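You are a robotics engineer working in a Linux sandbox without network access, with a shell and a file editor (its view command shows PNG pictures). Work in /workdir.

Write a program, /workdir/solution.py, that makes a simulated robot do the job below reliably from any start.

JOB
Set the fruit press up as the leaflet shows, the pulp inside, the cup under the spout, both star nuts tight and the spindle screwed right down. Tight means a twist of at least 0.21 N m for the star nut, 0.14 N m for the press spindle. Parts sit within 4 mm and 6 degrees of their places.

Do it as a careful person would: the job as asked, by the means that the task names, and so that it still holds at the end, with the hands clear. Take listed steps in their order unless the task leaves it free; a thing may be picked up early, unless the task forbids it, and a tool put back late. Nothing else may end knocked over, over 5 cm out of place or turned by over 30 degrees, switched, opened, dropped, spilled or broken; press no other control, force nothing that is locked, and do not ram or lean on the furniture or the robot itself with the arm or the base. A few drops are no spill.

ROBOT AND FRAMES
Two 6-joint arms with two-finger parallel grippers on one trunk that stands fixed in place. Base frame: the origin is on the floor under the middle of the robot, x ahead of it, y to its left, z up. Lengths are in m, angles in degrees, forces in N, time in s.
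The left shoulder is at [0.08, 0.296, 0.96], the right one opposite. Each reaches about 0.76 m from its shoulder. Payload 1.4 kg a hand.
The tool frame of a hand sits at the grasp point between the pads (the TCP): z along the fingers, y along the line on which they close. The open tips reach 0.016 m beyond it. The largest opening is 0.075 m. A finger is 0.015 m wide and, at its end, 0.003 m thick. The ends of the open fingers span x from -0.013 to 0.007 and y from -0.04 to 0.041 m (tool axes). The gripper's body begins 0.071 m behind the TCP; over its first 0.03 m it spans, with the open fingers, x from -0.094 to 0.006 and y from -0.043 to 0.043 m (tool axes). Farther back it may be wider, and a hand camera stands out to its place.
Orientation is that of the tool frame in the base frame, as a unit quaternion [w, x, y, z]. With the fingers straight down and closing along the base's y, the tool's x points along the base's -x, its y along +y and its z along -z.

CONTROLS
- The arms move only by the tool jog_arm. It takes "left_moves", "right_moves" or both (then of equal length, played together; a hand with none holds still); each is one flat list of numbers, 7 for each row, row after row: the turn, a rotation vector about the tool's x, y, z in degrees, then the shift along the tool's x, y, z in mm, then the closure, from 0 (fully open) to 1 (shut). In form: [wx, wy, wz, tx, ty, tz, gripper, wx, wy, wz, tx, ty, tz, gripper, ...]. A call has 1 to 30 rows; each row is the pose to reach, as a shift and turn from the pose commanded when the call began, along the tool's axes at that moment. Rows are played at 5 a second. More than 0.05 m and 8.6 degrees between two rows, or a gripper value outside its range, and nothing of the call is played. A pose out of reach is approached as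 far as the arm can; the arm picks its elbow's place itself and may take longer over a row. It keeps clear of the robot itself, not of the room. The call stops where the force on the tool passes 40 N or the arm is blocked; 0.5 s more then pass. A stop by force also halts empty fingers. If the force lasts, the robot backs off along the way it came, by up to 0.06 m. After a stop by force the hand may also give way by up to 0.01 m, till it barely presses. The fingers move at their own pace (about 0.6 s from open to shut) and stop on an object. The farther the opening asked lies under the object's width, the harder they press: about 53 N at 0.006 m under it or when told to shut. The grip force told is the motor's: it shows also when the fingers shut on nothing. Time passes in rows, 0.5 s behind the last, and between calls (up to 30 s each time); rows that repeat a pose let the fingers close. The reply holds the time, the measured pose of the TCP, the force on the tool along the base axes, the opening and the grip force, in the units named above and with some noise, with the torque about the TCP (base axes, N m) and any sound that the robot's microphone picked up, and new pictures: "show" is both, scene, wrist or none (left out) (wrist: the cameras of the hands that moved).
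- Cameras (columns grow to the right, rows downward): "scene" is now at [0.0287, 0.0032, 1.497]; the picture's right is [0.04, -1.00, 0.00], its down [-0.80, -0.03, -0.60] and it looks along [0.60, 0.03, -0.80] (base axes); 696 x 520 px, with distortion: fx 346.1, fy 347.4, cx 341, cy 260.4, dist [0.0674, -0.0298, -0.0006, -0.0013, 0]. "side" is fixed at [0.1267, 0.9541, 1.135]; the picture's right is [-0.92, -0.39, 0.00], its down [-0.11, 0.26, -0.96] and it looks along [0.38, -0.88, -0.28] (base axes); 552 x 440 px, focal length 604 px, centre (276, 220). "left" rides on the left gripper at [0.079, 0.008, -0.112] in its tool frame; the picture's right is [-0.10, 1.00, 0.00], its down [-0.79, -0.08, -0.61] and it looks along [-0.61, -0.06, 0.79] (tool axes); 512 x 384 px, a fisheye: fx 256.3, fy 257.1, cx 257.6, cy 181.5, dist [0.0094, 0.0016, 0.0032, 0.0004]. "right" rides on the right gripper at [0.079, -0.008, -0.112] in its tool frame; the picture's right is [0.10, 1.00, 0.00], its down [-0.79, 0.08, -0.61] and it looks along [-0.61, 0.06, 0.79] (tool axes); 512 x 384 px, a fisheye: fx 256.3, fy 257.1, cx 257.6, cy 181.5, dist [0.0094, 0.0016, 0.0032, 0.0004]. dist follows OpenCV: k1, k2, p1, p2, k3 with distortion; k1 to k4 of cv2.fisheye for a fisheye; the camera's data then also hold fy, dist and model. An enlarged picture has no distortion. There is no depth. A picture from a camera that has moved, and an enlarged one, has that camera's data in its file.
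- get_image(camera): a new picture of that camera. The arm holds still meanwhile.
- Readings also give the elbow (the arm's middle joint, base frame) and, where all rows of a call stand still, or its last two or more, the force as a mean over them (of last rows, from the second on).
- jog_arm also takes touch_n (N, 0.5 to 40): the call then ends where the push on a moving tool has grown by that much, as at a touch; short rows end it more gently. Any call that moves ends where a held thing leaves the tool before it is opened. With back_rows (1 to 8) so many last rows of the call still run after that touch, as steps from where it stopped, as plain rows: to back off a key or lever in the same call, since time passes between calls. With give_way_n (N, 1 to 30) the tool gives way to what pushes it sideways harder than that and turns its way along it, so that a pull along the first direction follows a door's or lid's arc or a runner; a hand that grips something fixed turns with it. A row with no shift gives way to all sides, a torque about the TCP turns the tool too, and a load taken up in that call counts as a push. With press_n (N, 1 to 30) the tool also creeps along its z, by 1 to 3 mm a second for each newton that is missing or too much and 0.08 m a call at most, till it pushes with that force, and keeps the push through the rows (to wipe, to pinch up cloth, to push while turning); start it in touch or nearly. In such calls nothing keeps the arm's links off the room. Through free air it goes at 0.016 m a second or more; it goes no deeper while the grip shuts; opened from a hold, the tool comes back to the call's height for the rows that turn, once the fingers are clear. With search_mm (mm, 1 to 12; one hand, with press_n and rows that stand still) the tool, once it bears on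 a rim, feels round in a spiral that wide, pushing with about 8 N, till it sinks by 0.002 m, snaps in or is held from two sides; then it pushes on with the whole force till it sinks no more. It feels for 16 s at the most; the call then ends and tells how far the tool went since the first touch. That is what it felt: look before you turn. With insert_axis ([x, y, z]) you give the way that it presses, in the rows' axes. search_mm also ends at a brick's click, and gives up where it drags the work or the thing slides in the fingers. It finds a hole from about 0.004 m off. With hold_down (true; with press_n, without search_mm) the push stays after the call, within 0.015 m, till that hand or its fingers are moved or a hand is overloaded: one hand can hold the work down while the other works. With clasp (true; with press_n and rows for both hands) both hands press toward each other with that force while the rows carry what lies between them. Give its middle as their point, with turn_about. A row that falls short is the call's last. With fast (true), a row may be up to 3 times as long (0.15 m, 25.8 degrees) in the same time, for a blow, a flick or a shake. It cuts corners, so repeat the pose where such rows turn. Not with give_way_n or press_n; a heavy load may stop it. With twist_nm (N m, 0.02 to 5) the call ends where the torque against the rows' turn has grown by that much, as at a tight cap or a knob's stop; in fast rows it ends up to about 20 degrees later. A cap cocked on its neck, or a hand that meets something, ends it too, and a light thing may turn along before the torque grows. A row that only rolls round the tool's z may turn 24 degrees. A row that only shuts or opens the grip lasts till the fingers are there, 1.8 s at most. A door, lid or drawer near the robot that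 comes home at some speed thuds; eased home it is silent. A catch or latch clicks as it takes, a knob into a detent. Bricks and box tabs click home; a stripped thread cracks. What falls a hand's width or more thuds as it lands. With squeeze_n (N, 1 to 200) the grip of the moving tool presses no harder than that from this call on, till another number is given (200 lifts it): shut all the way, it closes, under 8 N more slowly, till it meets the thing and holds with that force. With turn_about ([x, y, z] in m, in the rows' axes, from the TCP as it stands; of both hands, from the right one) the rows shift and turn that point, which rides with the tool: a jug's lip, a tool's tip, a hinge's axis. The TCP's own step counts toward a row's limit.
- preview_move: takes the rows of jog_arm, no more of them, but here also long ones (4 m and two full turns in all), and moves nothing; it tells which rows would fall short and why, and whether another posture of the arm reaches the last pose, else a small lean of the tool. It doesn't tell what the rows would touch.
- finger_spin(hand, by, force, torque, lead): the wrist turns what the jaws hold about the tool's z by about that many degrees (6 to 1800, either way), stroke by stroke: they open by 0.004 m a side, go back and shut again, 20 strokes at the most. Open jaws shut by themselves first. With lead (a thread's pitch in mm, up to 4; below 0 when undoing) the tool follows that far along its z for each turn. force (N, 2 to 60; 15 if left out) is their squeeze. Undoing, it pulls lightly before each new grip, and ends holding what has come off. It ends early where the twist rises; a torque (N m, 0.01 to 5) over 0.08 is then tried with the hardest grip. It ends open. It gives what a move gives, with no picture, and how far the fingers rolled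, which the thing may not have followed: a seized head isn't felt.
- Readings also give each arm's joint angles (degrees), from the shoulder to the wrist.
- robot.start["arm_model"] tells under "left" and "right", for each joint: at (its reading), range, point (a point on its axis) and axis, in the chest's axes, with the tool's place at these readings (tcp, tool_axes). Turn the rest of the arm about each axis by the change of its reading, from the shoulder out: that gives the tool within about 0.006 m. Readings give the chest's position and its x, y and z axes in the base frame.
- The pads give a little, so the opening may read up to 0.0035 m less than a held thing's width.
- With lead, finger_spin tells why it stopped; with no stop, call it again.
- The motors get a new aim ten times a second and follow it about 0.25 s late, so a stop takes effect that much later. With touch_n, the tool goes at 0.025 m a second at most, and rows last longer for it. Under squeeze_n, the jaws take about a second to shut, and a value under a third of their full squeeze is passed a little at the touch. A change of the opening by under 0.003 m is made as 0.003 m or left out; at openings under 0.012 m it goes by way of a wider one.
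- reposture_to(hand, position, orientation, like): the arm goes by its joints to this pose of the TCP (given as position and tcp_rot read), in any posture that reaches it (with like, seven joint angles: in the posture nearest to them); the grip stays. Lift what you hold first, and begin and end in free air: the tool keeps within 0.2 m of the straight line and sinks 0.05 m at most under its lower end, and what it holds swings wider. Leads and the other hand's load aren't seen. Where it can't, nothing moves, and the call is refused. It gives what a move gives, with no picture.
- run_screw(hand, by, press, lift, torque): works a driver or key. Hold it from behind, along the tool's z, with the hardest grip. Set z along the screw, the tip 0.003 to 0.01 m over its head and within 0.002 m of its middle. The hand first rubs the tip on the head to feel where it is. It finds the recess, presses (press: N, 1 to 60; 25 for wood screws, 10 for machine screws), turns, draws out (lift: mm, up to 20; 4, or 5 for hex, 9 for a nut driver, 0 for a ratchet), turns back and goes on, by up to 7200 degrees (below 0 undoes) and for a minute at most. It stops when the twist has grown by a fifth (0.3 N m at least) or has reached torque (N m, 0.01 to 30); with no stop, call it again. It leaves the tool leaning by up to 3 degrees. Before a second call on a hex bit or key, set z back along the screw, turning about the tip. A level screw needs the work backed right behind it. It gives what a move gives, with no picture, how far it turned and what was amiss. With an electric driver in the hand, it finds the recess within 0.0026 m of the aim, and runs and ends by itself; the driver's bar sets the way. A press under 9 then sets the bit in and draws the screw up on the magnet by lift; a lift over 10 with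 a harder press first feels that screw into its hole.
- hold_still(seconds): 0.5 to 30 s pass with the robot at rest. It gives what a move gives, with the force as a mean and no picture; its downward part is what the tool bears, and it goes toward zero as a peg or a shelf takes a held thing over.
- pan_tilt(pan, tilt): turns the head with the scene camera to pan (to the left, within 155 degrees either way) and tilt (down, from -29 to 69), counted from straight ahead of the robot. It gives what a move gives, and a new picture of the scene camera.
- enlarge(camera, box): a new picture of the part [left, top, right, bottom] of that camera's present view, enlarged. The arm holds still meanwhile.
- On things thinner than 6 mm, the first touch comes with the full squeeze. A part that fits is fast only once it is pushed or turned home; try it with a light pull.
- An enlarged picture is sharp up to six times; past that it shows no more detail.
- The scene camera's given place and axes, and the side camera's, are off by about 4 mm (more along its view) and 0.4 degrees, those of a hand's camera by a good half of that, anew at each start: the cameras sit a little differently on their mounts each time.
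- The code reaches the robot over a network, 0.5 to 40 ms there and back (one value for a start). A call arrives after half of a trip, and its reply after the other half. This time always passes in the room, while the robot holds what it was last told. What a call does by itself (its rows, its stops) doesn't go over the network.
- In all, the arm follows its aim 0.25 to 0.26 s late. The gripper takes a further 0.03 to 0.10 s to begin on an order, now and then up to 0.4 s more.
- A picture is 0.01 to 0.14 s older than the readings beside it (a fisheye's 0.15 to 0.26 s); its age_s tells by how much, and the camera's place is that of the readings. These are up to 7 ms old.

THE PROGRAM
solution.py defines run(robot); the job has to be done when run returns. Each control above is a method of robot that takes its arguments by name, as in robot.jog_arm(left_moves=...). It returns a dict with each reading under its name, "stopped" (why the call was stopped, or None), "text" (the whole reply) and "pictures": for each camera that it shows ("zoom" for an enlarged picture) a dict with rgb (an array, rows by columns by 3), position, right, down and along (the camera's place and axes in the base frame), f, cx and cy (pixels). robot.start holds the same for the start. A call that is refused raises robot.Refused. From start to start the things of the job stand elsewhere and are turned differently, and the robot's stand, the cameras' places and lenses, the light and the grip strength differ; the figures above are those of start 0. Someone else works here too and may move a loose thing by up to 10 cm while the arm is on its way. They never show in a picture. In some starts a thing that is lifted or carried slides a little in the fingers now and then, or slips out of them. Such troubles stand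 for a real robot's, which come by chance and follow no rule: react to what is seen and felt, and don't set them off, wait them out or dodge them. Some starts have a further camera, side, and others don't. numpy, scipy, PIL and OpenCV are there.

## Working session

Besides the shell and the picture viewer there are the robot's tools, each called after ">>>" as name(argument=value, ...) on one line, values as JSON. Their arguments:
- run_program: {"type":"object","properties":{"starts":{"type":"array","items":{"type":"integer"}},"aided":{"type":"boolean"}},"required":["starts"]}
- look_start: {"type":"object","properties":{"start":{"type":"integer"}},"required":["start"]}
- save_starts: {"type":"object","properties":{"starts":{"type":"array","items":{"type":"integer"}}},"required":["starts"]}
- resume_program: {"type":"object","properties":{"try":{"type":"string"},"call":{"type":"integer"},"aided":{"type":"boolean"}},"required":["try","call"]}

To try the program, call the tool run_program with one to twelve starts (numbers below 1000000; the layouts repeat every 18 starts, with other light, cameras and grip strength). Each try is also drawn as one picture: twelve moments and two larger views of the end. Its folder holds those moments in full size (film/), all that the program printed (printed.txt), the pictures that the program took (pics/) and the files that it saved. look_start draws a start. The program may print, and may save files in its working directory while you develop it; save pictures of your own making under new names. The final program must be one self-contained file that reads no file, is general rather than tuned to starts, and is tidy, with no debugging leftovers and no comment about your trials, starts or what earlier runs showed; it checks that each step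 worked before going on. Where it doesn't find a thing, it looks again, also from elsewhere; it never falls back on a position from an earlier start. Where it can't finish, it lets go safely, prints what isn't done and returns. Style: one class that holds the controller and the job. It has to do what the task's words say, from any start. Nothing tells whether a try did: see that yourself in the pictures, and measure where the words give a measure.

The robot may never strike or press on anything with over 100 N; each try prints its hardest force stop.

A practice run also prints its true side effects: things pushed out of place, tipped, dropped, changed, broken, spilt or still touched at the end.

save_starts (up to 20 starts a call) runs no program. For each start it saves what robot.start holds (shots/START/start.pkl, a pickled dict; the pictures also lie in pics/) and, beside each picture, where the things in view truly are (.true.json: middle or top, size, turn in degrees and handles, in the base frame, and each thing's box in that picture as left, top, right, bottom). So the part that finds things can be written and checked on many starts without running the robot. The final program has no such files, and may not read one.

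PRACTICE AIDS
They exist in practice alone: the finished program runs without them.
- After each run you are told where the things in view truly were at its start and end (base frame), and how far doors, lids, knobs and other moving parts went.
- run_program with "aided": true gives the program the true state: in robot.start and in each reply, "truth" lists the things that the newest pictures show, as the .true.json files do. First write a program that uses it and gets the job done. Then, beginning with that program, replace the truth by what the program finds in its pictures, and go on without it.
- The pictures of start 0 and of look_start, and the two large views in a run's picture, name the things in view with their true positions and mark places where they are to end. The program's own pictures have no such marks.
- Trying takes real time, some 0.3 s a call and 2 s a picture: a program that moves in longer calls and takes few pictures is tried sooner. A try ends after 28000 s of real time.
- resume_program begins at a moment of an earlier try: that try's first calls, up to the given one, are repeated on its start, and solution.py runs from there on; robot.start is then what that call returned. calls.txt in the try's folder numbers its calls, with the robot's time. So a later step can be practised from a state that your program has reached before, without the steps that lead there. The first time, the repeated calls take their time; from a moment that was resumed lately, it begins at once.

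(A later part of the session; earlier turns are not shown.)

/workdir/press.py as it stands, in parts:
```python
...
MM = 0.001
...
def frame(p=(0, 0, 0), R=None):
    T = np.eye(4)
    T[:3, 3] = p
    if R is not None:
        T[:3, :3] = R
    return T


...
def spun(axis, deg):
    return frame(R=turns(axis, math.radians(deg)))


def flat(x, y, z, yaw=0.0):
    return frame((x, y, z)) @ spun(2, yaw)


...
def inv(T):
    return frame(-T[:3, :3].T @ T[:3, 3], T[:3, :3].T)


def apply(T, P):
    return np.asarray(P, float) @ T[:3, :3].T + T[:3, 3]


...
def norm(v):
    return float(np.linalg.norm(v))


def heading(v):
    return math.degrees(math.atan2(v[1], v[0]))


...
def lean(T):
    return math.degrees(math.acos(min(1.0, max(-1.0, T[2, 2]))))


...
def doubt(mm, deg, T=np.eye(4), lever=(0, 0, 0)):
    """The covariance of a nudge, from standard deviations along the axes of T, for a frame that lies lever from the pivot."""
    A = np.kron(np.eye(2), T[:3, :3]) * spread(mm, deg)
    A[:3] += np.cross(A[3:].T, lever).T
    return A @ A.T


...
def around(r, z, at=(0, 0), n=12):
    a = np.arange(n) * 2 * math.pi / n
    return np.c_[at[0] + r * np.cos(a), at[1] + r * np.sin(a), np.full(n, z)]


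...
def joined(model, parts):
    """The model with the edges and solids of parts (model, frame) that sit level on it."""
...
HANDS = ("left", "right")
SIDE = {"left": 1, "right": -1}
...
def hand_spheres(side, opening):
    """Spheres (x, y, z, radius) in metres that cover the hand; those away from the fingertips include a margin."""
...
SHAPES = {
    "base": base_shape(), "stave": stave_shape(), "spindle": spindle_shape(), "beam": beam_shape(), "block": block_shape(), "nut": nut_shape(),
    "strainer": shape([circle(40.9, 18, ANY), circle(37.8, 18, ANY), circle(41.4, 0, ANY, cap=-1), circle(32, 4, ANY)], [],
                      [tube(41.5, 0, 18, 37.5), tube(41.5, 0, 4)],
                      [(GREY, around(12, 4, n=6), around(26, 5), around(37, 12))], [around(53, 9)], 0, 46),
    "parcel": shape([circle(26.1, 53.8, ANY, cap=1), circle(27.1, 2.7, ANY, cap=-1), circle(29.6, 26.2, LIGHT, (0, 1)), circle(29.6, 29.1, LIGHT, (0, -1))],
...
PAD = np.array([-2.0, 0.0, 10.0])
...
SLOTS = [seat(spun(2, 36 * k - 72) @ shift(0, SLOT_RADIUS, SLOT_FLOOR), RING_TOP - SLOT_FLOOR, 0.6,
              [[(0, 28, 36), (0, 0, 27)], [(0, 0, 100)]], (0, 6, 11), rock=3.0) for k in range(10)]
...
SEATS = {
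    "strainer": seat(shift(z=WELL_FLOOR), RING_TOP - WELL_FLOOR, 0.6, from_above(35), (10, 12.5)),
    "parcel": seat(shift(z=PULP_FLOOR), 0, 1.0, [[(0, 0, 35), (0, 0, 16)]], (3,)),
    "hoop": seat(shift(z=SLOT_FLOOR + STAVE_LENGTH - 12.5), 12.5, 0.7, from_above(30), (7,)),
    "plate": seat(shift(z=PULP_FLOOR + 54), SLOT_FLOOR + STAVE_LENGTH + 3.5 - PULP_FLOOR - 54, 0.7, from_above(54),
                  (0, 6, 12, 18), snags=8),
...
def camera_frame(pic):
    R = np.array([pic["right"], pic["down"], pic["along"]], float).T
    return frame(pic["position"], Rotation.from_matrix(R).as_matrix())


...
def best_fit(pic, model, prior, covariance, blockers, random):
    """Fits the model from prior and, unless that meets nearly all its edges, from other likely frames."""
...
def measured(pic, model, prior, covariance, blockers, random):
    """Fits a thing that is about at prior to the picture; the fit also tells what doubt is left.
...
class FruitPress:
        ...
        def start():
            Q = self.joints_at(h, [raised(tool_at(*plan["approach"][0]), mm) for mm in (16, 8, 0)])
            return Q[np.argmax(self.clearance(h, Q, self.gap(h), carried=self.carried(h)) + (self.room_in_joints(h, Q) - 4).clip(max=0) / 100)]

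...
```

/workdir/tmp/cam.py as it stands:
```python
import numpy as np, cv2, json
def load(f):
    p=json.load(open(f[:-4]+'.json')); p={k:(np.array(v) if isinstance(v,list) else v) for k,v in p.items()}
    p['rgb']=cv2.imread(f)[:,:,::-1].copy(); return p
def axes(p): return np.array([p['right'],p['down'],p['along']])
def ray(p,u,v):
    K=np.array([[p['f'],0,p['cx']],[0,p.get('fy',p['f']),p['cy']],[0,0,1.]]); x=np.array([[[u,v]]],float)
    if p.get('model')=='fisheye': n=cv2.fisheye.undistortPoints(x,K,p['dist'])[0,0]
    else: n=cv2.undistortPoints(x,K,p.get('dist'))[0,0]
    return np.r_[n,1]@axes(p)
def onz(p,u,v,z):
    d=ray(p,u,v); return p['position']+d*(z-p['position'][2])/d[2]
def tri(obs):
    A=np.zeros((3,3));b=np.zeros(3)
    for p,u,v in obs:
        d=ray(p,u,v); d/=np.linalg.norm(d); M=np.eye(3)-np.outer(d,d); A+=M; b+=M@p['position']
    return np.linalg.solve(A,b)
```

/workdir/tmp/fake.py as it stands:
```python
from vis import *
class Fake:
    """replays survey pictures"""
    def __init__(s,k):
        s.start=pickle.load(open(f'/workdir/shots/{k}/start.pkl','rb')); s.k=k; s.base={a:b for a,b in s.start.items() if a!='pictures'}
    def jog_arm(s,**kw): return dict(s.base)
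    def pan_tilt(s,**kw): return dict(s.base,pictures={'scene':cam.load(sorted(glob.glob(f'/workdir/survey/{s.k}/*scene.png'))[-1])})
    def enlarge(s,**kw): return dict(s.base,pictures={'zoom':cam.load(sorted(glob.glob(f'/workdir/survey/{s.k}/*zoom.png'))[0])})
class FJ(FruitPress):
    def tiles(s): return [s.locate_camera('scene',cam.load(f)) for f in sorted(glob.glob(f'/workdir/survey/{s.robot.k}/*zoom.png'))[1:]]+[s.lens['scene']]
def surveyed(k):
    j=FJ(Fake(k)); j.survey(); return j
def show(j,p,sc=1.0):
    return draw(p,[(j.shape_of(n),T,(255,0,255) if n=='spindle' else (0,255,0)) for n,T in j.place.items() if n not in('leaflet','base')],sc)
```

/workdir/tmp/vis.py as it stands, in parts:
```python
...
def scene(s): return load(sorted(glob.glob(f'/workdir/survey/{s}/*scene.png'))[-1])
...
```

```bash
cd /workdir; cat > tmp/pc2.py <<'E'
import os; os.environ['OPENBLAS_NUM_THREADS']='1'
import sys,json,glob; sys.path.insert(0,'/workdir'); sys.path.insert(0,'/workdir/tmp')
from press import *
from cam import load
import io,contextlib
with contextlib.redirect_stdout(io.StringIO()): from v48 import D
np.set_printoptions(precision=1,suppress=True)
def pic(s,n):
    p=load(f'/workdir/runs/048_start{s}/pics/{n:03d}_zoom.png'); p['frame']=camera_frame(p); p['camera']='scene'; return p
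R=np.random.default_rng(0)
N={72:(129,1315),74:(135,1040),75:(127,933),77:(131,859),79:(133,1470),80:(133,1424),81:(135,1269),83:(127,845),84:(133,1015),85:(133,888),87:(141,1249),89:(135,975)}
z0=None
for s in map(int,sys.argv[1:]):
    b,st,strainer,pulp,hoop,plate,beam=D[s]; a=np.radians(b[2]+90); ax=(np.array(b[:2])+29.7*np.array([np.cos(a),np.sin(a)])+np.mean(st,0))/2
    tr=json.load(open(glob.glob(f'/workdir/shots/{s%18}/pics/*scene.true.json')[0])); tr=tr['things'] if isinstance(tr,dict) else tr
    t=[t for t in tr if t['name']=='press base'][0]; z=t['centre'][2]-.0985; yaw=t['yaw']-90
    yaw0=t['yaw']+90+180; B0=flat(*(np.array(t['centre'][:2])-.0297*np.array([np.cos(np.radians(yaw0)),np.sin(np.radians(yaw0))])),z,yaw0)
    p=pic(s,N[s][0]+1); par=B0@SEATS['parcel']['pose']
    fits=[best_fit(p,SHAPES['base'],B,doubt(6,(0.5,0.5,2)),[(SHAPES['parcel']['solids'],par,-.0005)],R) for B in (B0,flat(*ax/1e3,z,yaw0),flat(*ax/1e3,z,yaw0+180))]
    f=max(fits,key=lambda f:f['share']); B=f['frame']
    p2=pic(s,N[s][0]+2); par=B@SEATS['parcel']['pose']
    g=measured(p2,SHAPES['parcel'],par,doubt((4,4,.3),.5),[(SHAPES['base']['solids'],B,-.0005)],R)
    print(s,'base %.2f'%f['share'],'pulp %.2f'%g['share'],'seen',(g['frame']-par)[:2,3]*1e3,'true end',np.array(pulp)-ax,end=' | ')
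    p=pic(s,N[s][1]+1); M=joined(SHAPES['base'],[(SHAPES['beam'],SEATS['beam']['pose'])]); H=B@SEATS['hoop']['pose']
    f=best_fit(p,M,B,doubt(3,(0.5,0.5,2)),[(SHAPES['hoop']['solids'],H,-.0005)]+[(SHAPES['stave']['solids'],B@x['pose'],-.0005) for x in SLOTS],R); B=f['frame']; H=B@SEATS['hoop']['pose']
    g=measured(p,SHAPES['hoop'],H,doubt((4,4,.3),.5),[(M['solids'],B,-.0005)],R)
    print('base %.2f'%f['share'],'hoop %.2f'%g['share'],'seen',(g['frame']-H)[:2,3]*1e3,'true end',np.array(hoop)-ax)
E
(timeout 200 python tmp/pc2.py 72 74 75 77 79 80 & timeout 200 python tmp/pc2.py 81 83 84 85 87 89; wait) 2>&1 | tail -30
```

```text
Traceback (most recent call last):
  File "/workdir/tmp/pc2.py", line 18, in <module>
    p=pic(s,N[s][0]+1); par=B0@SEATS['parcel']['pose']
  File "/workdir/tmp/pc2.py", line 9, in pic
    p=load(f'/workdir/runs/048_start{s}/pics/{n:03d}_zoom.png'); p['frame']=camera_frame(p); p['camera']='scene'; return p
  File "/workdir/tmp/cam.py", line 3, in load
    p=json.load(open(f[:-4]+'.json')); p={k:(np.array(v) if isinstance(v,list) else v) for k,v in p.items()}
                ~~~~^^^^^^^^^^^^^^^^
FileNotFoundError: [Errno 2] No such file or directory: '/workdir/runs/048_start72/pics/130_zoom.json'
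Traceback (most recent call last):
  File "/workdir/tmp/pc2.py", line 18, in <module>
    p=pic(s,N[s][0]+1); par=B0@SEATS['parcel']['pose']
  File "/workdir/tmp/pc2.py", line 9, in pic
    p=load(f'/workdir/runs/048_start{s}/pics/{n:03d}_zoom.png'); p['frame']=camera_frame(p); p['camera']='scene'; return p
  File "/workdir/tmp/cam.py", line 3, in load
    p=json.load(open(f[:-4]+'.json')); p={k:(np.array(v) if isinstance(v,list) else v) for k,v in p.items()}
                ~~~~^^^^^^^^^^^^^^^^
FileNotFoundError: [Errno 2] No such file or directory: '/workdir/runs/048_start81/pics/136_zoom.json'
```

```bash
cd /workdir; sed -n 1,16p runs/048_start72/calls.txt; sed -n 124,136p runs/048_start72/calls.txt; ls runs/048_start72/pics | grep png | sort -n | head -48 | tr '\n' ' '; ls runs/048_start72/pics | grep scene.png | sort -n| tr '\n' ' '
```

```text
1 3.8 s jog_arm
2 10.3 s jog_arm
3 11.4 s jog_arm
4 12.6 s pan_tilt
5 13.9 s enlarge
6 14.3 s enlarge
7 14.3 s enlarge
8 14.4 s enlarge
9 14.4 s enlarge
10 14.4 s enlarge
11 14.4 s enlarge
12 46.6 s jog_arm
13 47.3 s reposture_to
14 48.3 s hold_still
15 48.3 s enlarge
16 55.4 s jog_arm
124 258.2 s hold_still
125 258.2 s enlarge
126 265.2 s jog_arm
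127 267.3 s jog_arm
128 268.0 s reposture_to
129 269.0 s pan_tilt
130 269.1 s enlarge
131 269.4 s enlarge
132 294.6 s jog_arm
133 295.4 s reposture_to
134 296.4 s hold_still
135 296.4 s enlarge
136 298.7 s jog_arm
000_left.png 000_right.png 000_scene.png 000_side.png 005_scene.png 006_zoom.png 007_zoom.png 008_zoom.png 009_zoom.png 010_zoom.png 011_zoom.png 012_zoom.png 017_zoom.png 023_zoom.png 029_zoom.png 034_zoom.png 039_zoom.png 044_zoom.png 052_zoom.png 058_zoom.png 063_zoom.png 069_zoom.png 075_zoom.png 080_zoom.png 085_zoom.png 095_zoom.png 101_zoom.png 104_zoom.png 113_zoom.png 123_zoom.png 132_zoom.png 136_zoom.png 141_zoom.png 147_zoom.png 152_scene.png 153_zoom.png 154_zoom.png 159_zoom.png 167_zoom.png 172_zoom.png 176_zoom.png 186_zoom.png 191_zoom.png 203_zoom.png 209_zoom.png 213_zoom.png 221_zoom.png 228_zoom.png 000_scene.png 005_scene.png 152_scene.png 626_scene.png 646_scene.png 1378_scene.png 1661_scene.png 1672_scene.png 
```

```bash
cd /workdir; python - <<'E'
s=open('tmp/pc2.py').read()
s=s.replace("    b,st,strainer","    pt=[int(l.split()[0]) for l in open(f'/workdir/runs/048_start{s}/calls.txt') if 'pan_tilt' in l]; sc=sorted(int(os.path.basename(f).split('_')[0]) for f in glob.glob(f'/workdir/runs/048_start{s}/pics/*_scene.png'))[1:]; N[s]=[sc[pt.index(n)] for n in N[s]]\n    b,st,strainer")
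open('tmp/pc2.py','w').write(s)
E
(timeout 200 python tmp/pc2.py 72 74 75 77 79 80 & timeout 200 python tmp/pc2.py 81 83 84 85 87 89; wait) 2>&1 | tail -30
```

```text
72 base 0.82 pulp 0.80 seen [ 1.1 -0.5] true end [ 2.6 -0.6] | base 0.62 hoop 0.70 seen [-0.6 -0.1] true end [-0.4  0.4]
74 base 0.90 pulp 0.87 seen [0.7 0.2] true end [2.1 0. ] | base 0.72 hoop 0.70 seen [-0.6  0.2] true end [0.1 0. ]
75 base 0.86 pulp 0.83 seen [ 0.5 -0.4] true end [2.4 0.3] | base 0.68 hoop 0.70 seen [-0.   0.1] true end [0.4 0.3]
77 base 0.85 pulp 0.86 seen [ 0.3 -0.6] true end [ 2.2 -2.3] | base 0.70 hoop 0.70 seen [-0.5  0.7] true end [ 0.2 -0.3]
79 base 0.89 pulp 0.89 seen [1.6 0.7] true end [4.1 0.8] | base 0.70 hoop 0.70 seen [-1.3 -0. ] true end [-0.9  0.8]
80 base 0.90 pulp 0.88 seen [-0.1 -0.4] true end [1.3 0.4] | base 0.74 hoop 0.73 seen [0.2 0.4] true end [0.3 0.4]
81 base 0.84 pulp 0.88 seen [-1.7 -0.7] true end [-0.1 -0.2] | base 0.70 hoop 0.71 seen [-0.6 -0.7] true end [-0.1 -0.2]
83 base 0.86 pulp 0.85 seen [-1.3 -0.5] true end [-0.3 -1.1] | base 0.69 hoop 0.66 seen [-0.2  0.5] true end [2.7 0.9]
84 base 0.88 pulp 0.85 seen [-0.1 -0.8] true end [ 1.3 -0.5] | base 0.70 hoop 0.70 seen [-0.2 -0.2] true end [-0.7 -0.5]
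85 base 0.87 pulp 0.86 seen [-0.5 -0.3] true end [ 0.3 -0. ] | base 0.65 hoop 0.68 seen [-0.6 -0.1] true end [-0.7 -0. ]
87 base 0.90 pulp 0.83 seen [-1.2  0.2] true end [0.3 0.3] | base 0.73 hoop 0.67 seen [-0.7 -0.4] true end [-0.7 -0.7]
89 base 0.87 pulp 0.85 seen [-0.8 -0.8] true end [ 0.8 -0.9] | base 0.70 hoop 0.69 seen [ 0.1 -0.6] true end [3.8 1.1]
```

```bash
cd /workdir; for s in 89 83; do ls runs/048_start$s/pics | grep png | sort -n | tail -26 | tr '\n' ' '; echo; ls runs/048_start$s/film; done; tail -48 runs/048_start89/calls.txt | tr '\n' ';'; cat tmp/mont.py; python tmp/mont.py tmp/m.png 5 $(ls runs/048_start89/pics | grep png | sort -n | tail -20 | sed 's#^#runs/048_start89/pics/#'); grep -n "def hand_solids" -B12 -A16 src/*.py; grep -n "def clearance" -A42 src/f_core.py
```

```text
1034_zoom.png 1035_zoom.png 1036_zoom.png 1037_zoom.png 1038_zoom.png 1039_zoom.png 1040_zoom.png 1044_zoom.png 1048_zoom.png 1053_zoom.png 1062_zoom.png 1066_zoom.png 1070_zoom.png 1078_zoom.png 1087_zoom.png 1104_zoom.png 1123_zoom.png 1142_zoom.png 1161_zoom.png 1233_zoom.png 1262_zoom.png 1267_zoom.png 1280_zoom.png 1284_zoom.png 1288_zoom.png 1300_zoom.png 
00_0s.png
01_82s.png
02_156s.png
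03_249s.png
04_404s.png
05_619s.png
06_951s.png
07_1108s.png
08_1369s.png
09_1688s.png
10_2076s.png
11_2536s.png
898_zoom.png 902_scene.png 903_zoom.png 904_zoom.png 905_zoom.png 906_zoom.png 907_zoom.png 908_zoom.png 909_zoom.png 914_zoom.png 919_zoom.png 928_zoom.png 933_zoom.png 936_zoom.png 943_zoom.png 953_zoom.png 969_zoom.png 988_zoom.png 1006_zoom.png 1025_zoom.png 1057_zoom.png 1062_zoom.png 1072_zoom.png 1078_zoom.png 1081_zoom.png 1089_zoom.png 
00_0s.png
01_90s.png
02_133s.png
03_217s.png
04_364s.png
05_561s.png
06_775s.png
07_1066s.png
08_1319s.png
09_1630s.png
10_1814s.png
11_2158s.png
1195 2448.2 s jog_arm;1196 2449.4 s jog_arm;1197 2452.3 s jog_arm;1198 2454.2 s jog_arm;1199 2455.2 s hold_still;1200 2455.2 s enlarge;1201 2463.6 s jog_arm;1202 2468.0 s jog_arm;1203 2468.7 s reposture_to;1204 2469.7 s hold_still;1205 2469.7 s enlarge;1206 2471.6 s jog_arm;1207 2473.7 s jog_arm;1208 2475.3 s jog_arm;1209 2477.4 s jog_arm;1210 2479.1 s jog_arm;1211 2487.1 s jog_arm;1212 2489.6 s jog_arm;1213 2490.3 s reposture_to;1214 2491.3 s hold_still;1215 2492.4 s hold_still;1216 2493.4 s hold_still;1217 2494.4 s hold_still;1218 2494.4 s enlarge;1219 2497.5 s jog_arm;1220 2498.2 s reposture_to;1221 2499.2 s hold_still;1222 2499.3 s enlarge;1223 2502.2 s jog_arm;1224 2503.2 s hold_still;1225 2504.3 s hold_still;1226 2504.3 s enlarge;1227 2506.3 s jog_arm;1228 2507.8 s jog_arm;1229 2509.3 s jog_arm;1230 2510.9 s jog_arm;1231 2512.4 s jog_arm;1232 2514.1 s jog_arm;1233 2515.7 s jog_arm;1234 2519.2 s jog_arm;1235 2520.3 s jog_arm;1236 2522.4 s jog_arm;1237 2523.5 s hold_still;1238 2523.5 s enlarge;1239 2526.2 s jog_arm;1240 2533.2 s jog_arm;1241 2535.7 s jog_arm;1242 2536.4 s reposture_to;import sys,cv2,numpy as np,glob
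# mont.py W NCOLS files...
W,nc=int(sys.argv[1]),int(sys.argv[2]); ims=[]
for f in sys.argv[3:]:
    im=cv2.imread(f); 
    if im is None: print('missing',f); continue
    im=cv2.resize(im,(W,int(W*.75)),interpolation=cv2.INTER_AREA); cv2.putText(im,f.split('/')[-3][-12:]+' '+f.split('/')[-1][:14],(3,14),0,.45,(0,0,255),1); ims.append(im)
H=ims[0].shape[0]; g=np.zeros((H*-(-len(ims)//nc),W*nc,3),np.uint8)
for k,i in enumerate(ims): g[k//nc*H:k//nc*H+H,k%nc*W:k%nc*W+W]=i
cv2.imwrite('/workdir/tmp/m.png',g)
src/b_z_arm.py-83-    out = []
src/b_z_arm.py-84-    for z in (16, 12, 8, 4, 0, -5, -10, -16, -23, -31, -40, -49, -58, -66):
src/b_z_arm.py-85-        x0, x1, thickness = (np.interp(-z, -FINGER[:, 0], FINGER[:, k]) for k in (1, 2, 3))
src/b_z_arm.py-86-        r = min(thickness / 2, 7.0)
src/b_z_arm.py-87-        for x in np.linspace(x0 + r, x1 - r, math.ceil((x1 - x0) / (1.2 * r + 2))):
src/b_z_arm.py-88-            out += [(x, s * (opening / 2 + y), z, r + max(0, -z - 30) / 12) for s in (1, -1) for y in {r, thickness - r}]
src/b_z_arm.py-89-    out += [(x, y, -81, 16) for x in np.linspace(-83, -5, 6) for y in np.linspace(-32, 32, 5)]
src/b_z_arm.py-90-    out += [(-44, 0, z, 36) for z in (-115, -140, -165)] + [(-80, 0, -112, 20)]
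src/b_z_arm.py-91-    out += [(x, 8 * side, -122, 11) for x in range(0, 80, 12)] + [(86, 8 * side, -121, 19)]
src/b_z_arm.py-92-    return np.array(out) * MM
src/b_z_arm.py-93-
src/b_z_arm.py-94-
src/b_z_arm.py:95:def hand_solids(opening):
src/b_z_arm.py-96-    """The fingers and the gripper's body, as they hide things from a camera."""
src/b_z_arm.py-97-    solids = [prism(oblong(-94, 6, -70, 70), -190, -62)]
src/b_z_arm.py-98-    for s, (near, far) in itertools.product((1, -1), ((0, 2), (2, 4), (4, 6))):
src/b_z_arm.py-99-        (z0, x0, _, t0), (z1, x1, _, t1) = FINGER[near], FINGER[far]
src/b_z_arm.py-100-        back, outer = unit([z1 - z0, 0, x0 - x1]), unit([0, s * (z0 - z1), t1 - t0])
src/b_z_arm.py-101-        planes = [[0, 0, 1, z0], [0, 0, -1, -z1], [1, 0, 0, 6], [0, -s, 0, -opening / 2], [*back, back @ [x0, 0, z0]],
src/b_z_arm.py-102-                  [*outer, outer @ [0, s * (opening / 2 + t0), z0]]]
src/b_z_arm.py-103-        solids.append(("hull", np.array(planes) * [1, 1, 1, MM]))
src/b_z_arm.py-104-    return solids
src/b_z_arm.py-105-
src/b_z_arm.py-106-
src/b_z_arm.py-107-def arm_spheres(shoulder, Q, spheres):
src/b_z_arm.py-108-    """For each posture in Q the centres of the hand's spheres, the wrist's and the forearm's, and their radii."""
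src/b_z_arm.py-109-    T, P, axes = chain(shoulder, Q)
src/b_z_arm.py-110-    links = [P[:, 4] + 0.07 * axes[:, 4], P[:, 4] + 0.035 * axes[:, 4], (P[:, 3] + P[:, 4]) / 2]
src/b_z_arm.py-111-    links += [P[:, 3] + t * (P[:, 2] - P[:, 3]) for t in (0, 0.2, 0.4)]
302:    def clearance(self, h, Q, opening, skip=(), carried=None, fine=False):
303-        """For each posture in Q the least distance of hand, wrist and carried part (name, grip) from anything else.
304-
305-        With fine, as for a slow and measured move, the fingertips' distance counts up to threefold.
306-        """
307-        spheres = hand_spheres(SIDE[h], round(opening))
308-        own = len(spheres)
309-        if carried:
310-            edges = self.shape_of(carried[0])["edges"][::3, :3]
311-            spheres = np.vstack([spheres, np.c_[apply(carried[1], edges), np.zeros(len(edges))]])
312-            skip = (*skip, carried[0])
313-        Q = np.atleast_2d(Q)
314-        centres, radii = arm_spheres(self.shoulder[h], Q, spheres)
315-        P = apply(self.stand(h), centres.reshape(-1, 3))
316-        d = self.body_clearance(h, P.reshape(centres.shape), 0.0)
317-        close = np.flatnonzero(d.min(1) < 0.1)
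318-        as_read = arm_spheres(self.shoulder[h], Q[close] - self.cal[ZERO[h]], spheres)[0]
319-        d[close] = np.minimum(d[close], self.body_clearance(h, as_read, GUARD))
320-        d = np.minimum(d.ravel(), np.minimum(P[:, 2] - self.table, P[:, 1] - self.ground[:, 1].min()))
321-        low = np.flatnonzero(P[:, 2] < self.table + 0.36)
322-        for name, T in self.place.items():
323-            if name not in skip:
324-                model = self.shape_of(name)
325-                near = low[((P[low] - T[:3, 3]) ** 2).sum(1) < (model["radius"] + 0.06) ** 2]
326-                d[near] = np.minimum(d[near], distance(model["solids"], apply(inv(T), P[near])))
327-        d = d.reshape(len(centres), -1) - radii
328-        d[:, :own] *= np.interp(spheres[:own, 2], [-0.04, 0], [1, 3]) if fine else 1
329-        return np.minimum(np.delete(d, np.s_[own:len(spheres)], 1).min(1), d[:, own:len(spheres)].min(1, initial=NO_GAP))
330-
331-    def carried(self, h):
332-        return (self.held["name"], self.held["grip"]) if self.held and self.held["hand"] == h else None
333-
334-    def paced(self, h, Q, turn=7.0):
335-        """Rows along the postures Q, as long as they may be and turning by turn at most. They ease in and out, or the arm would swing."""
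336-        T = chain(self.shoulder[h], Q)[0]
337-        ways, turns = np.linalg.norm(np.diff(T[:, :3, 3], axis=0), axis=1), np.linalg.norm(np.diff(T[:, :3, :3], axis=0), axis=(1, 2))
338-        needs = [ways / 0.04, np.degrees(turns / math.sqrt(2)) / turn, np.degrees(np.abs(np.diff(Q, axis=0)) / JOINT_STEP).max(1)]
339-        due = np.r_[0, np.cumsum(np.max(needs, 0) + 1e-6)]
340-        n = math.ceil(due[-1]) + 3
341-        done = np.cumsum(np.minimum(3.5, np.minimum(np.arange(1, n + 1), np.arange(n, 0, -1))))
342-        return np.stack([np.interp(done / done[-1] * due[-1], due, q) for q in np.transpose(Q)], 1)
343-
344-    def joint_path(self, h, stops):Traceback (most recent call last):
  File "/workdir/tmp/mont.py", line 3, in <module>
    W,nc=int(sys.argv[1]),int(sys.argv[2]); ims=[]
         ~~~^^^^^^^^^^^^^
ValueError: invalid literal for int() with base 10: 'tmp/m.png'
```

View /workdir/tmp/m.png

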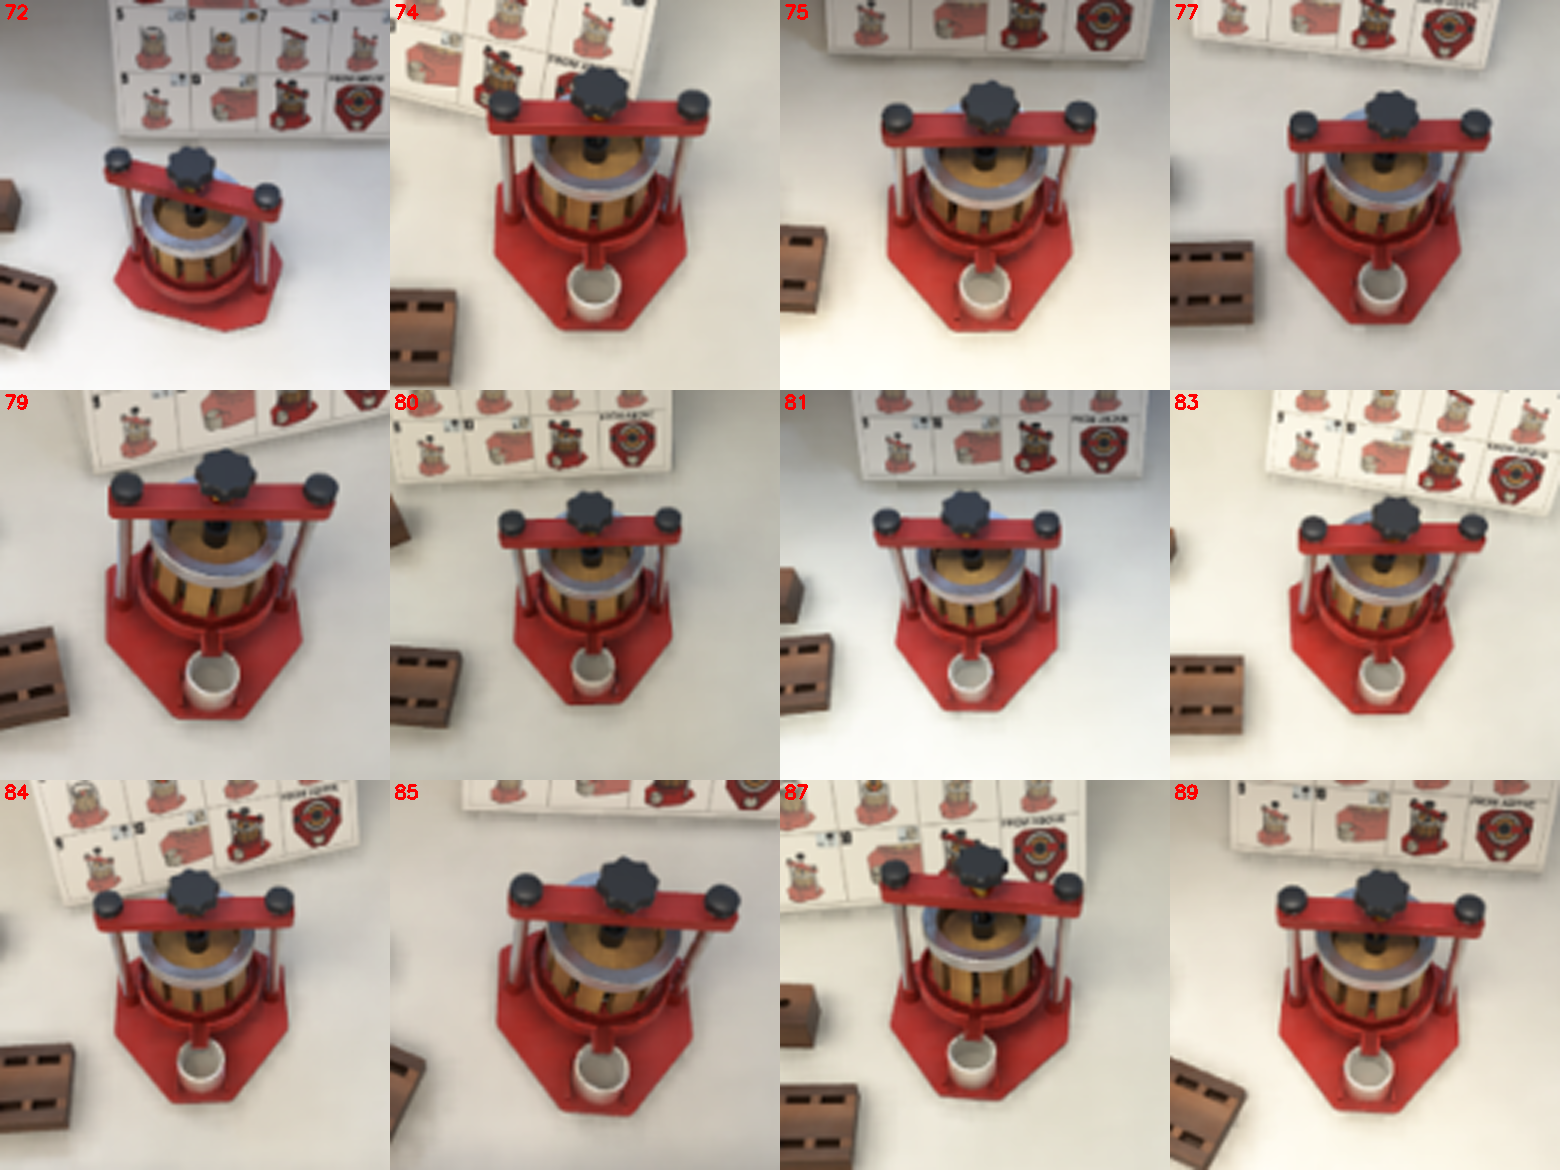

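View /workdir/runs/048_start89/film.png

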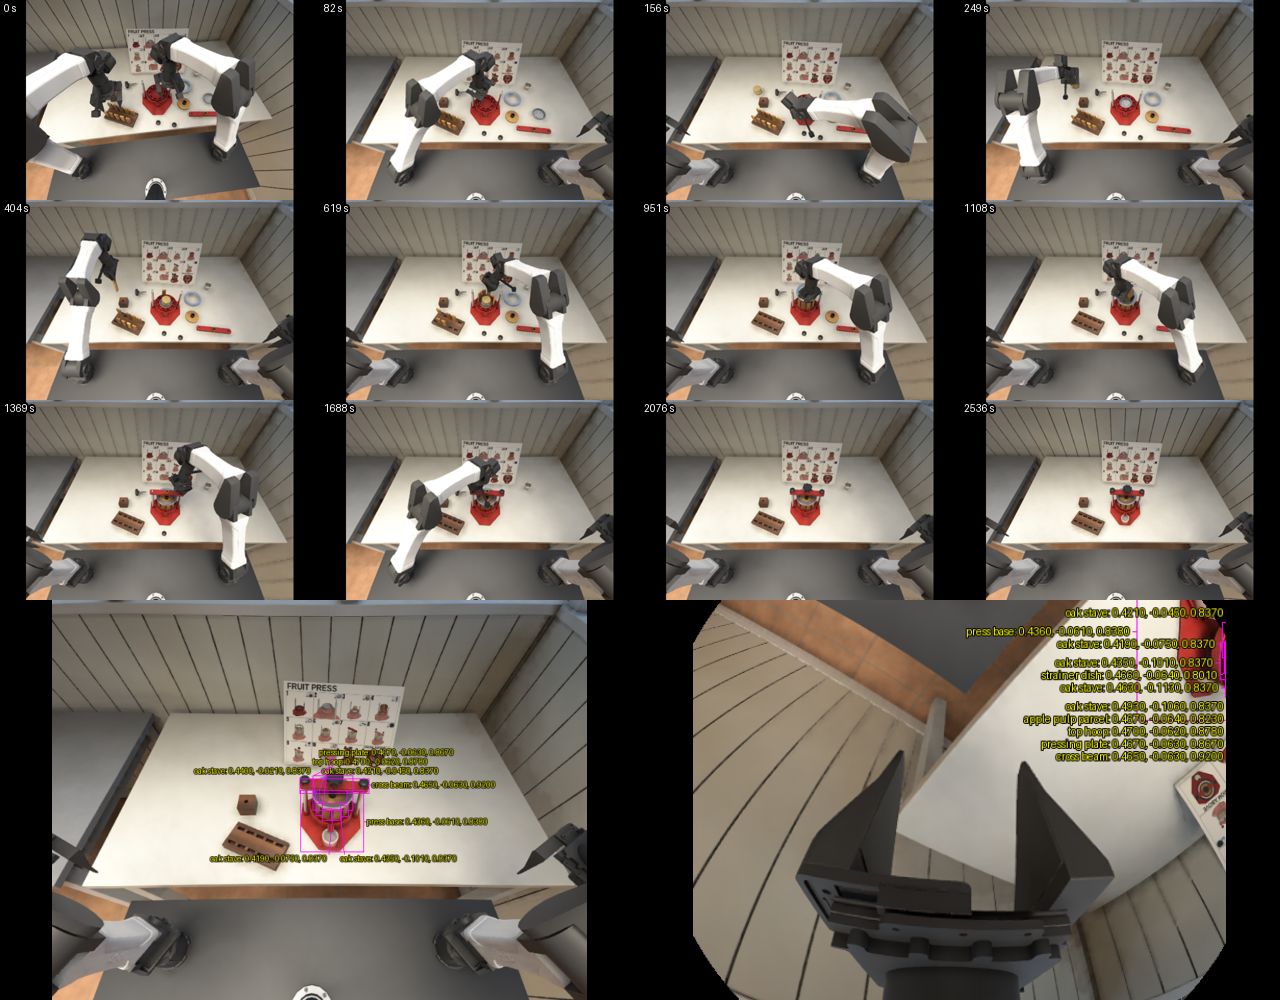

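```bash
cd /workdir; python tmp/mont.py 380 4 runs/048_start89/pics/{1161,1233,1280,1284,1288,1300}_zoom.png runs/048_start83/pics/{1006,1025,1072,1078,1081,1089}_zoom.png; for f in runs/048_start89/pics/{1288,1300}_zoom.json runs/048_start83/pics/{1081,1089}_zoom.json; do cat $f; echo; done; cat tmp/g1.py; cat tmp/ghost.py | head -70
```

```text
{"position": [0.2215, -0.139, 0.8091], "right": [-0.6691, 0.7425, -0.033], "down": [-0.0391, 0.0092, 0.9992], "along": [0.7422, 0.6698, 0.0229], "f": 428.1, "cx": 386.7, "cy": 332.7, "age_s": 0.198}
{"position": [0.2502, -0.142, 0.8345], "right": [-0.6873, 0.7248, -0.0473], "down": [-0.0321, 0.0348, 0.9989], "along": [0.7256, 0.6881, -0.0007], "f": 428.4, "cx": 386.0, "cy": 416.4, "age_s": 0.199}
{"position": [0.2221, -0.0524, 0.8087], "right": [0.6631, 0.7461, -0.0615], "down": [0.1405, -0.0433, 0.9891], "along": [0.7353, -0.6645, -0.1335], "f": 499.4, "cx": 149.5, "cy": 342.0, "age_s": 0.201}
{"position": [0.2485, -0.0547, 0.828], "right": [0.6556, 0.7517, -0.0722], "down": [0.1473, -0.0336, 0.9885], "along": [0.7406, -0.6587, -0.1328], "f": 499.7, "cx": 139.8, "cy": 427.5, "age_s": 0.19}
from ghost import *
from fake import Fake
from multiprocessing import Pool
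FOUND=pickle.load(open('/workdir/tmp/found2.pkl','rb'))
def world(k,cls=Ghost):
    j=cls(Fake(k)); pl,j.shapes['leaflet'],j.ground,j.table=FOUND[k]; j.place=dict(pl); j.racked={f"stave{k}":k for k in range(10)}; j.calibrated=set(HANDS)
    j.q=dict(PARK); j.robot=Nothing(); j.last=dict(j.last); j.V=False; j.rows=0; j.trail=[]
    if 'nut1' not in j.place: j.place['nut1']=pickle.load(open('/workdir/tmp/found.pkl','rb'))[k][0]['nut1']
    return j
def brief(t): return f"{t[0][:3] if t[1][:4]!='slot' else ''}{t[1].replace('seat','').replace('slot','s')}:{t[2]['hand'][0]}{tilt_of(t[2]['grip'])}{'e' if t[2]['grip']['width']==24 else ''}/{t[2]['drop']}={t[2]['effort']:.1f}"
def one(k):
    j=world(k); t0=time.process_time(); out=[]; press.print=lambda *a: out.append(' '.join(a))
    j.run()
    return f"{k} cpu {time.process_time()-t0:.0f} rows {j.rows} "+' '.join(brief(t) for t in j.trail if t[2]['effort']>2.5 or t[1]=='spot' or t[0] in('cup','spindle'))+f' n={len(j.trail)} '+getattr(j,'sw','')+' '+' '.join(out)
if __name__=='__main__':
    for o in Pool(2).imap(one,[int(a) for a in sys.argv[1:]] or range(18)): print(o,flush=True)
import sys; sys.path.insert(0,'/workdir')
from dev import *
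import dev
press.print=print
class Nothing:
    n=0; Refused=KeyError
class Ghost(FruitPress):
    """perfect execution, no vision"""
    V=True
    def log(s,*a):
        if s.V: print(*a)
    def send(s,h,aims,path=(),**o):
        if len(path): s.q[h]=path[-1]-s.cal[ZERO[h]]+s.cal[LASH[h]]*s.lash_side[h]; s.cal[DRIFT[h]]=0; s.rows=getattr(s,'rows',0)+len(aims)
        s.last[h+'_finger_gap']=(s.opening[h] or s._w)*MM
        return not o.get('twist_nm')
    def learn_lag(s,*a): pass
    def fix_aim(s,h): pass
    def take(s,name,plan,stop): s._w=plan['grip']['width']; return super().take(name,plan,stop)
    def close(s,h,sq): s.opening[h]=0; s.last[h+'_finger_gap']=s._w*MM; return s._w
    def look_at(s,*a,**k): return True
    def look_in_hand(s,*a,**k): return True
    def barest_posture(s,h,goal): return FruitPress.barest_posture(s,h,goal)
    def sits(s,*a,**k): return True
    def sight_screw(s,*a,**k): return None
    def sweep(s,name):
        r=super().sweep(name); s._w=r[1]['width']; s._t=0; s.log('sweep',name,r[0],tilt_of(r[1]),r[2]); s.sw=getattr(s,'sw','')+f' {r[0][0]}{tilt_of(r[1])}:{r[2][0]-r[2][2]:.0f}'; return r
    def twist(s,*a): s._t+=.15; return s._t
    def find(s,name): raise RuntimeError('missing '+name)
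    def fit_spindle(s): s.persist(s.advance,'spindle',SEATS['spindle'])
    def prepare(s): return True
    def persist(s,attempt,*a):
        for k in range(4):
            if attempt(*a): return
        raise RuntimeError('loop')
    def choose(s,name,t,*a):
        t0=time.process_time(); r=super().choose(name,t,*a); s.trail=getattr(s,'trail',[])+[(name,dev.slotno(r[1]),r[0],time.process_time()-t0)]
        s.log(f"CHOOSE {name} -> {dev.slotno(r[1])} {say(r[0])} at {f1(s.place[name][:2,3]*1e3)}"); return r
def load(ck,cls=Ghost):
    d,n=pickle.load(open('/workdir/runs/'+ck,'rb')); j=cls.__new__(cls); j.__dict__.update(d); j.robot=Nothing(); j.shapes.update(SHAPES); j.last=dict(j.last)
    j.__dict__.update({k:v for k,v in dict(traces={},last_drop=None,adrift=set()).items() if k not in d}); return j
def nearest(j,h,q,opening,carried=None):
    out={}; place=dict(j.place)
    for n in place: out[n]=j.clearance(h,q,opening,[m for m in place if m!=n],carried)[0]*1e3
    out['none']=j.clearance(h,q,opening,list(place),carried)[0]*1e3
    return {k:round(float(v),1) for k,v in sorted(out.items(),key=lambda x:x[1])[:3]}
```

View /workdir/tmp/m.png

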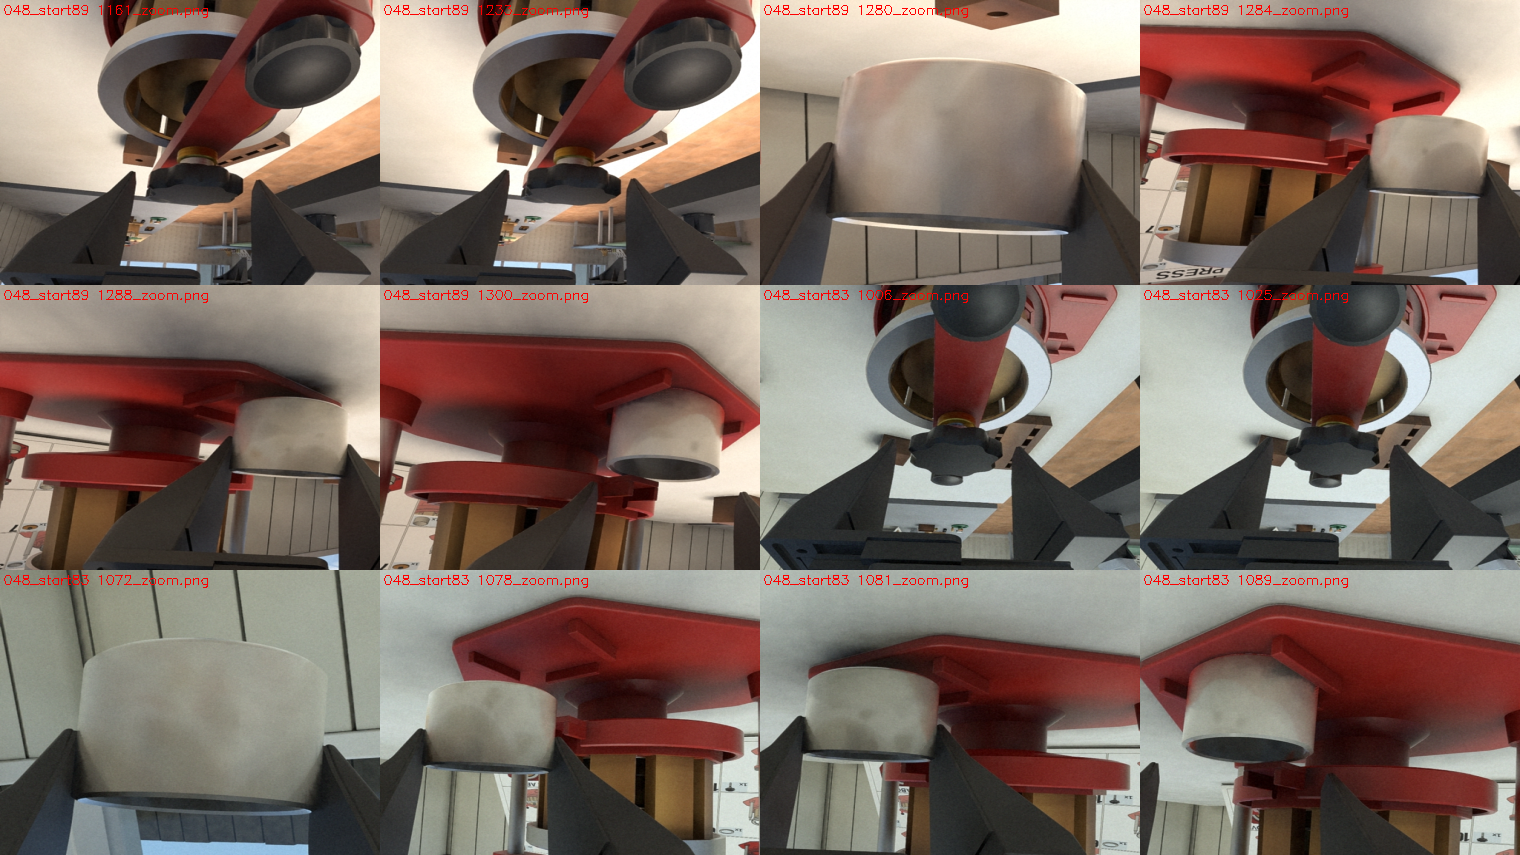

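```bash
cd /workdir; sed -n 72,93p src/b_z_arm.py; grep -n "camera_place" src/f_core.py | head -4; cat > tmp/hc.py <<'E'
import os; os.environ['OPENBLAS_NUM_THREADS']='1'
import sys,json,glob,pickle; sys.path.insert(0,'/workdir'); sys.path.insert(0,'/workdir/tmp')
from press import *
from cam import load
import io,contextlib
with contextlib.redirect_stdout(io.StringIO()): from v48 import D
np.set_printoptions(precision=1,suppress=True)
R=np.random.default_rng(0)
st0=pickle.load(open('/workdir/shots/0/start.pkl','rb'))
for s in map(int,sys.argv[1:]):
    b,st,strainer,pulp,hoop,plate,beam=D[s]; a=np.radians(b[2]+90); ax=(np.array(b[:2])+29.7*np.array([np.cos(a),np.sin(a)])+np.mean(st,0))/2
    tr=json.load(open(glob.glob(f'/workdir/shots/{s%18}/pics/*scene.true.json')[0])); tr=tr['things'] if isinstance(tr,dict) else tr
    t=[t for t in tr if t['name']=='press base'][0]; z=t['centre'][2]-.0985
    fs=sorted(glob.glob(f'/workdir/runs/048_start{s}/pics/*_zoom.png'),key=lambda f:int(os.path.basename(f).split('_')[0]))
    p=load(fs[-2]); C=camera_frame(p); best=None
    B=flat(*ax/1e3,z,b[2]-90)
    for h in HANDS:
        q=st0['pictures'][h]; w,x,y,zq=st0[h+'_tcp_rot']
        from scipy.spatial.transform import Rotation as Ro
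        T0=frame(st0[h+'_position'],Ro.from_quat([x,y,zq,w]).as_matrix()); M=inv(T0)@camera_frame(q)
        T=C@inv(M)
        cup=apply(T,PAD*MM); want=apply(B,np.array([127.5,0,4.6+11.3+28])*MM)
        T=frame(want-cup)@T; T=frame(B[:3,:3]@np.array([-28.5,0,-11.3])*MM)@T
        H=B@SEATS['hoop']['pose']; P=apply(inv(T)@H,np.vstack([around(.0625,0,n=72),around(.0625,.016,n=72)]))
        S=hand_spheres(SIDE[h],66); d=np.linalg.norm(P[:,None]-S[:,:3],axis=2)-S[:,3]; i,j=np.unravel_index(d.argmin(),d.shape)
        print(s,h,'tilt %.0f'%lean(T@spun(0,180)),'yaw %.0f'%heading((inv(B)@T)[:3,0]),'clear %.1f'%(d.min()*1e3),'hoop pt',P[i]*1e3,'sphere',S[j]*1e3,'moved',np.array(hoop)-ax,'miss',(want-cup)*1e3) if h=='left' else 0
E
python tmp/hc.py 72 74 75 77 79 80 81 83 84 85 87 89
```

```text
# ---------------------------------------------------------------- the gripper (tool frame, mm)

FULL_OPENING = 75.0
# Along a finger: z, the x of its two edges, its thickness.
FINGER = np.array([[16, -8, 4, 3], [8, -13, 6, 5], [0, -17, 6, 7.5], [-20, -30, 6, 15], [-40, -46, 6, 23], [-58, -70, 6, 27], [-71, -94, 6, 27]])


@functools.lru_cache(maxsize=None)
def hand_spheres(side, opening):
    """Spheres (x, y, z, radius) in metres that cover the hand; those away from the fingertips include a margin."""
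    out = []
    for z in (16, 12, 8, 4, 0, -5, -10, -16, -23, -31, -40, -49, -58, -66):
        x0, x1, thickness = (np.interp(-z, -FINGER[:, 0], FINGER[:, k]) for k in (1, 2, 3))
        r = min(thickness / 2, 7.0)
        for x in np.linspace(x0 + r, x1 - r, math.ceil((x1 - x0) / (1.2 * r + 2))):
            out += [(x, s * (opening / 2 + y), z, r + max(0, -z - 30) / 12) for s in (1, -1) for y in {r, thickness - r}]
    out += [(x, y, -81, 16) for x in np.linspace(-83, -5, 6) for y in np.linspace(-32, 32, 5)]
    out += [(-44, 0, z, 36) for z in (-115, -140, -165)] + [(-80, 0, -112, 20)]
    out += [(x, 8 * side, -122, 11) for x in range(0, 80, 12)] + [(86, 8 * side, -121, 19)]
    return np.array(out) * MM

43:        self.camera_place = {h: apply(inv(self.read[h]), self.lens[h]["position"]) for h in HANDS}
104:            pic["given"] = frame(self.camera_place[camera], self.read[camera][:3, :3].T @ pic["given"][:3, :3])
72 left tilt 52 yaw -88 clear -10.7 hoop pt [-81.5  11.7 -78.4] sphere [-83.  16. -81.  16.] moved [-0.4  0.4] miss [-19.3  -3.5 -24.4]
74 left tilt 22 yaw 158 clear 23.8 hoop pt [ 78.6   1.1 -79.5] sphere [  86.    8. -121.   19.] moved [0.1 0. ] miss [ 5.3 -3.1  4.6]
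75 left tilt 18 yaw 161 clear 20.0 hoop pt [ 75.7   7.8 -83.4] sphere [  86.    8. -121.   19.] moved [0.4 0.3] miss [  5.8 -14.7  -4.1]
77 left tilt 24 yaw 143 clear 27.4 hoop pt [ 77.4  -9.3 -78.8] sphere [  86.    8. -121.   19.] moved [ 0.2 -0.3] miss [-0.1 -3.9 -5.2]
79 left tilt 44 yaw 1 clear 22.5 hoop pt [-106.2    0.6  -50.3] sphere [-83.   0. -81.  16.] moved [-0.9  0.8] miss [-8.  15.5 14.1]
80 left tilt 52 yaw 51 clear 11.7 hoop pt [-93.1 -59.7 -52.2] sphere [-77.8 -53.  -66.   10. ] moved [0.3 0.4] miss [-3.   3.8  8.3]
81 left tilt 25 yaw 173 clear 26.1 hoop pt [ 79.2   2.9 -76.7] sphere [  86.    8. -121.   19.] moved [-0.1 -0.2] miss [ 1.1  2.7 -3.8]
83 left tilt 45 yaw -30 clear 5.2 hoop pt [-86.1  49.9 -53.7] sphere [-77.8  53.  -66.   10. ] moved [2.7 0.9] miss [ 2.1 -2.8  5.2]
84 left tilt 17 yaw 166 clear 19.7 hoop pt [ 71.3   7.5 -85.2] sphere [  86.    8. -121.   19.] moved [-0.7 -0.5] miss [  4.4 -20.2  -3.9]
85 left tilt 16 yaw 83 clear -12.2 hoop pt [-37.4 -35.6 -80.8] sphere [-36.2 -32.  -81.   16. ] moved [-0.7 -0. ] miss [25.5 -3.5 -3.9]
87 left tilt 45 yaw 34 clear 16.8 hoop pt [-95.5 -54.3 -46. ] sphere [-77.8 -53.  -66.   10. ] moved [-0.7 -0.7] miss [-2.4  4.6 12.9]
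89 left tilt 54 yaw 58 clear 14.6 hoop pt [-92.  -61.6 -47.8] sphere [-77.8 -53.  -66.   10. ] moved [3.8 1.1] miss [  8.3 -13.7 -18.1]
```

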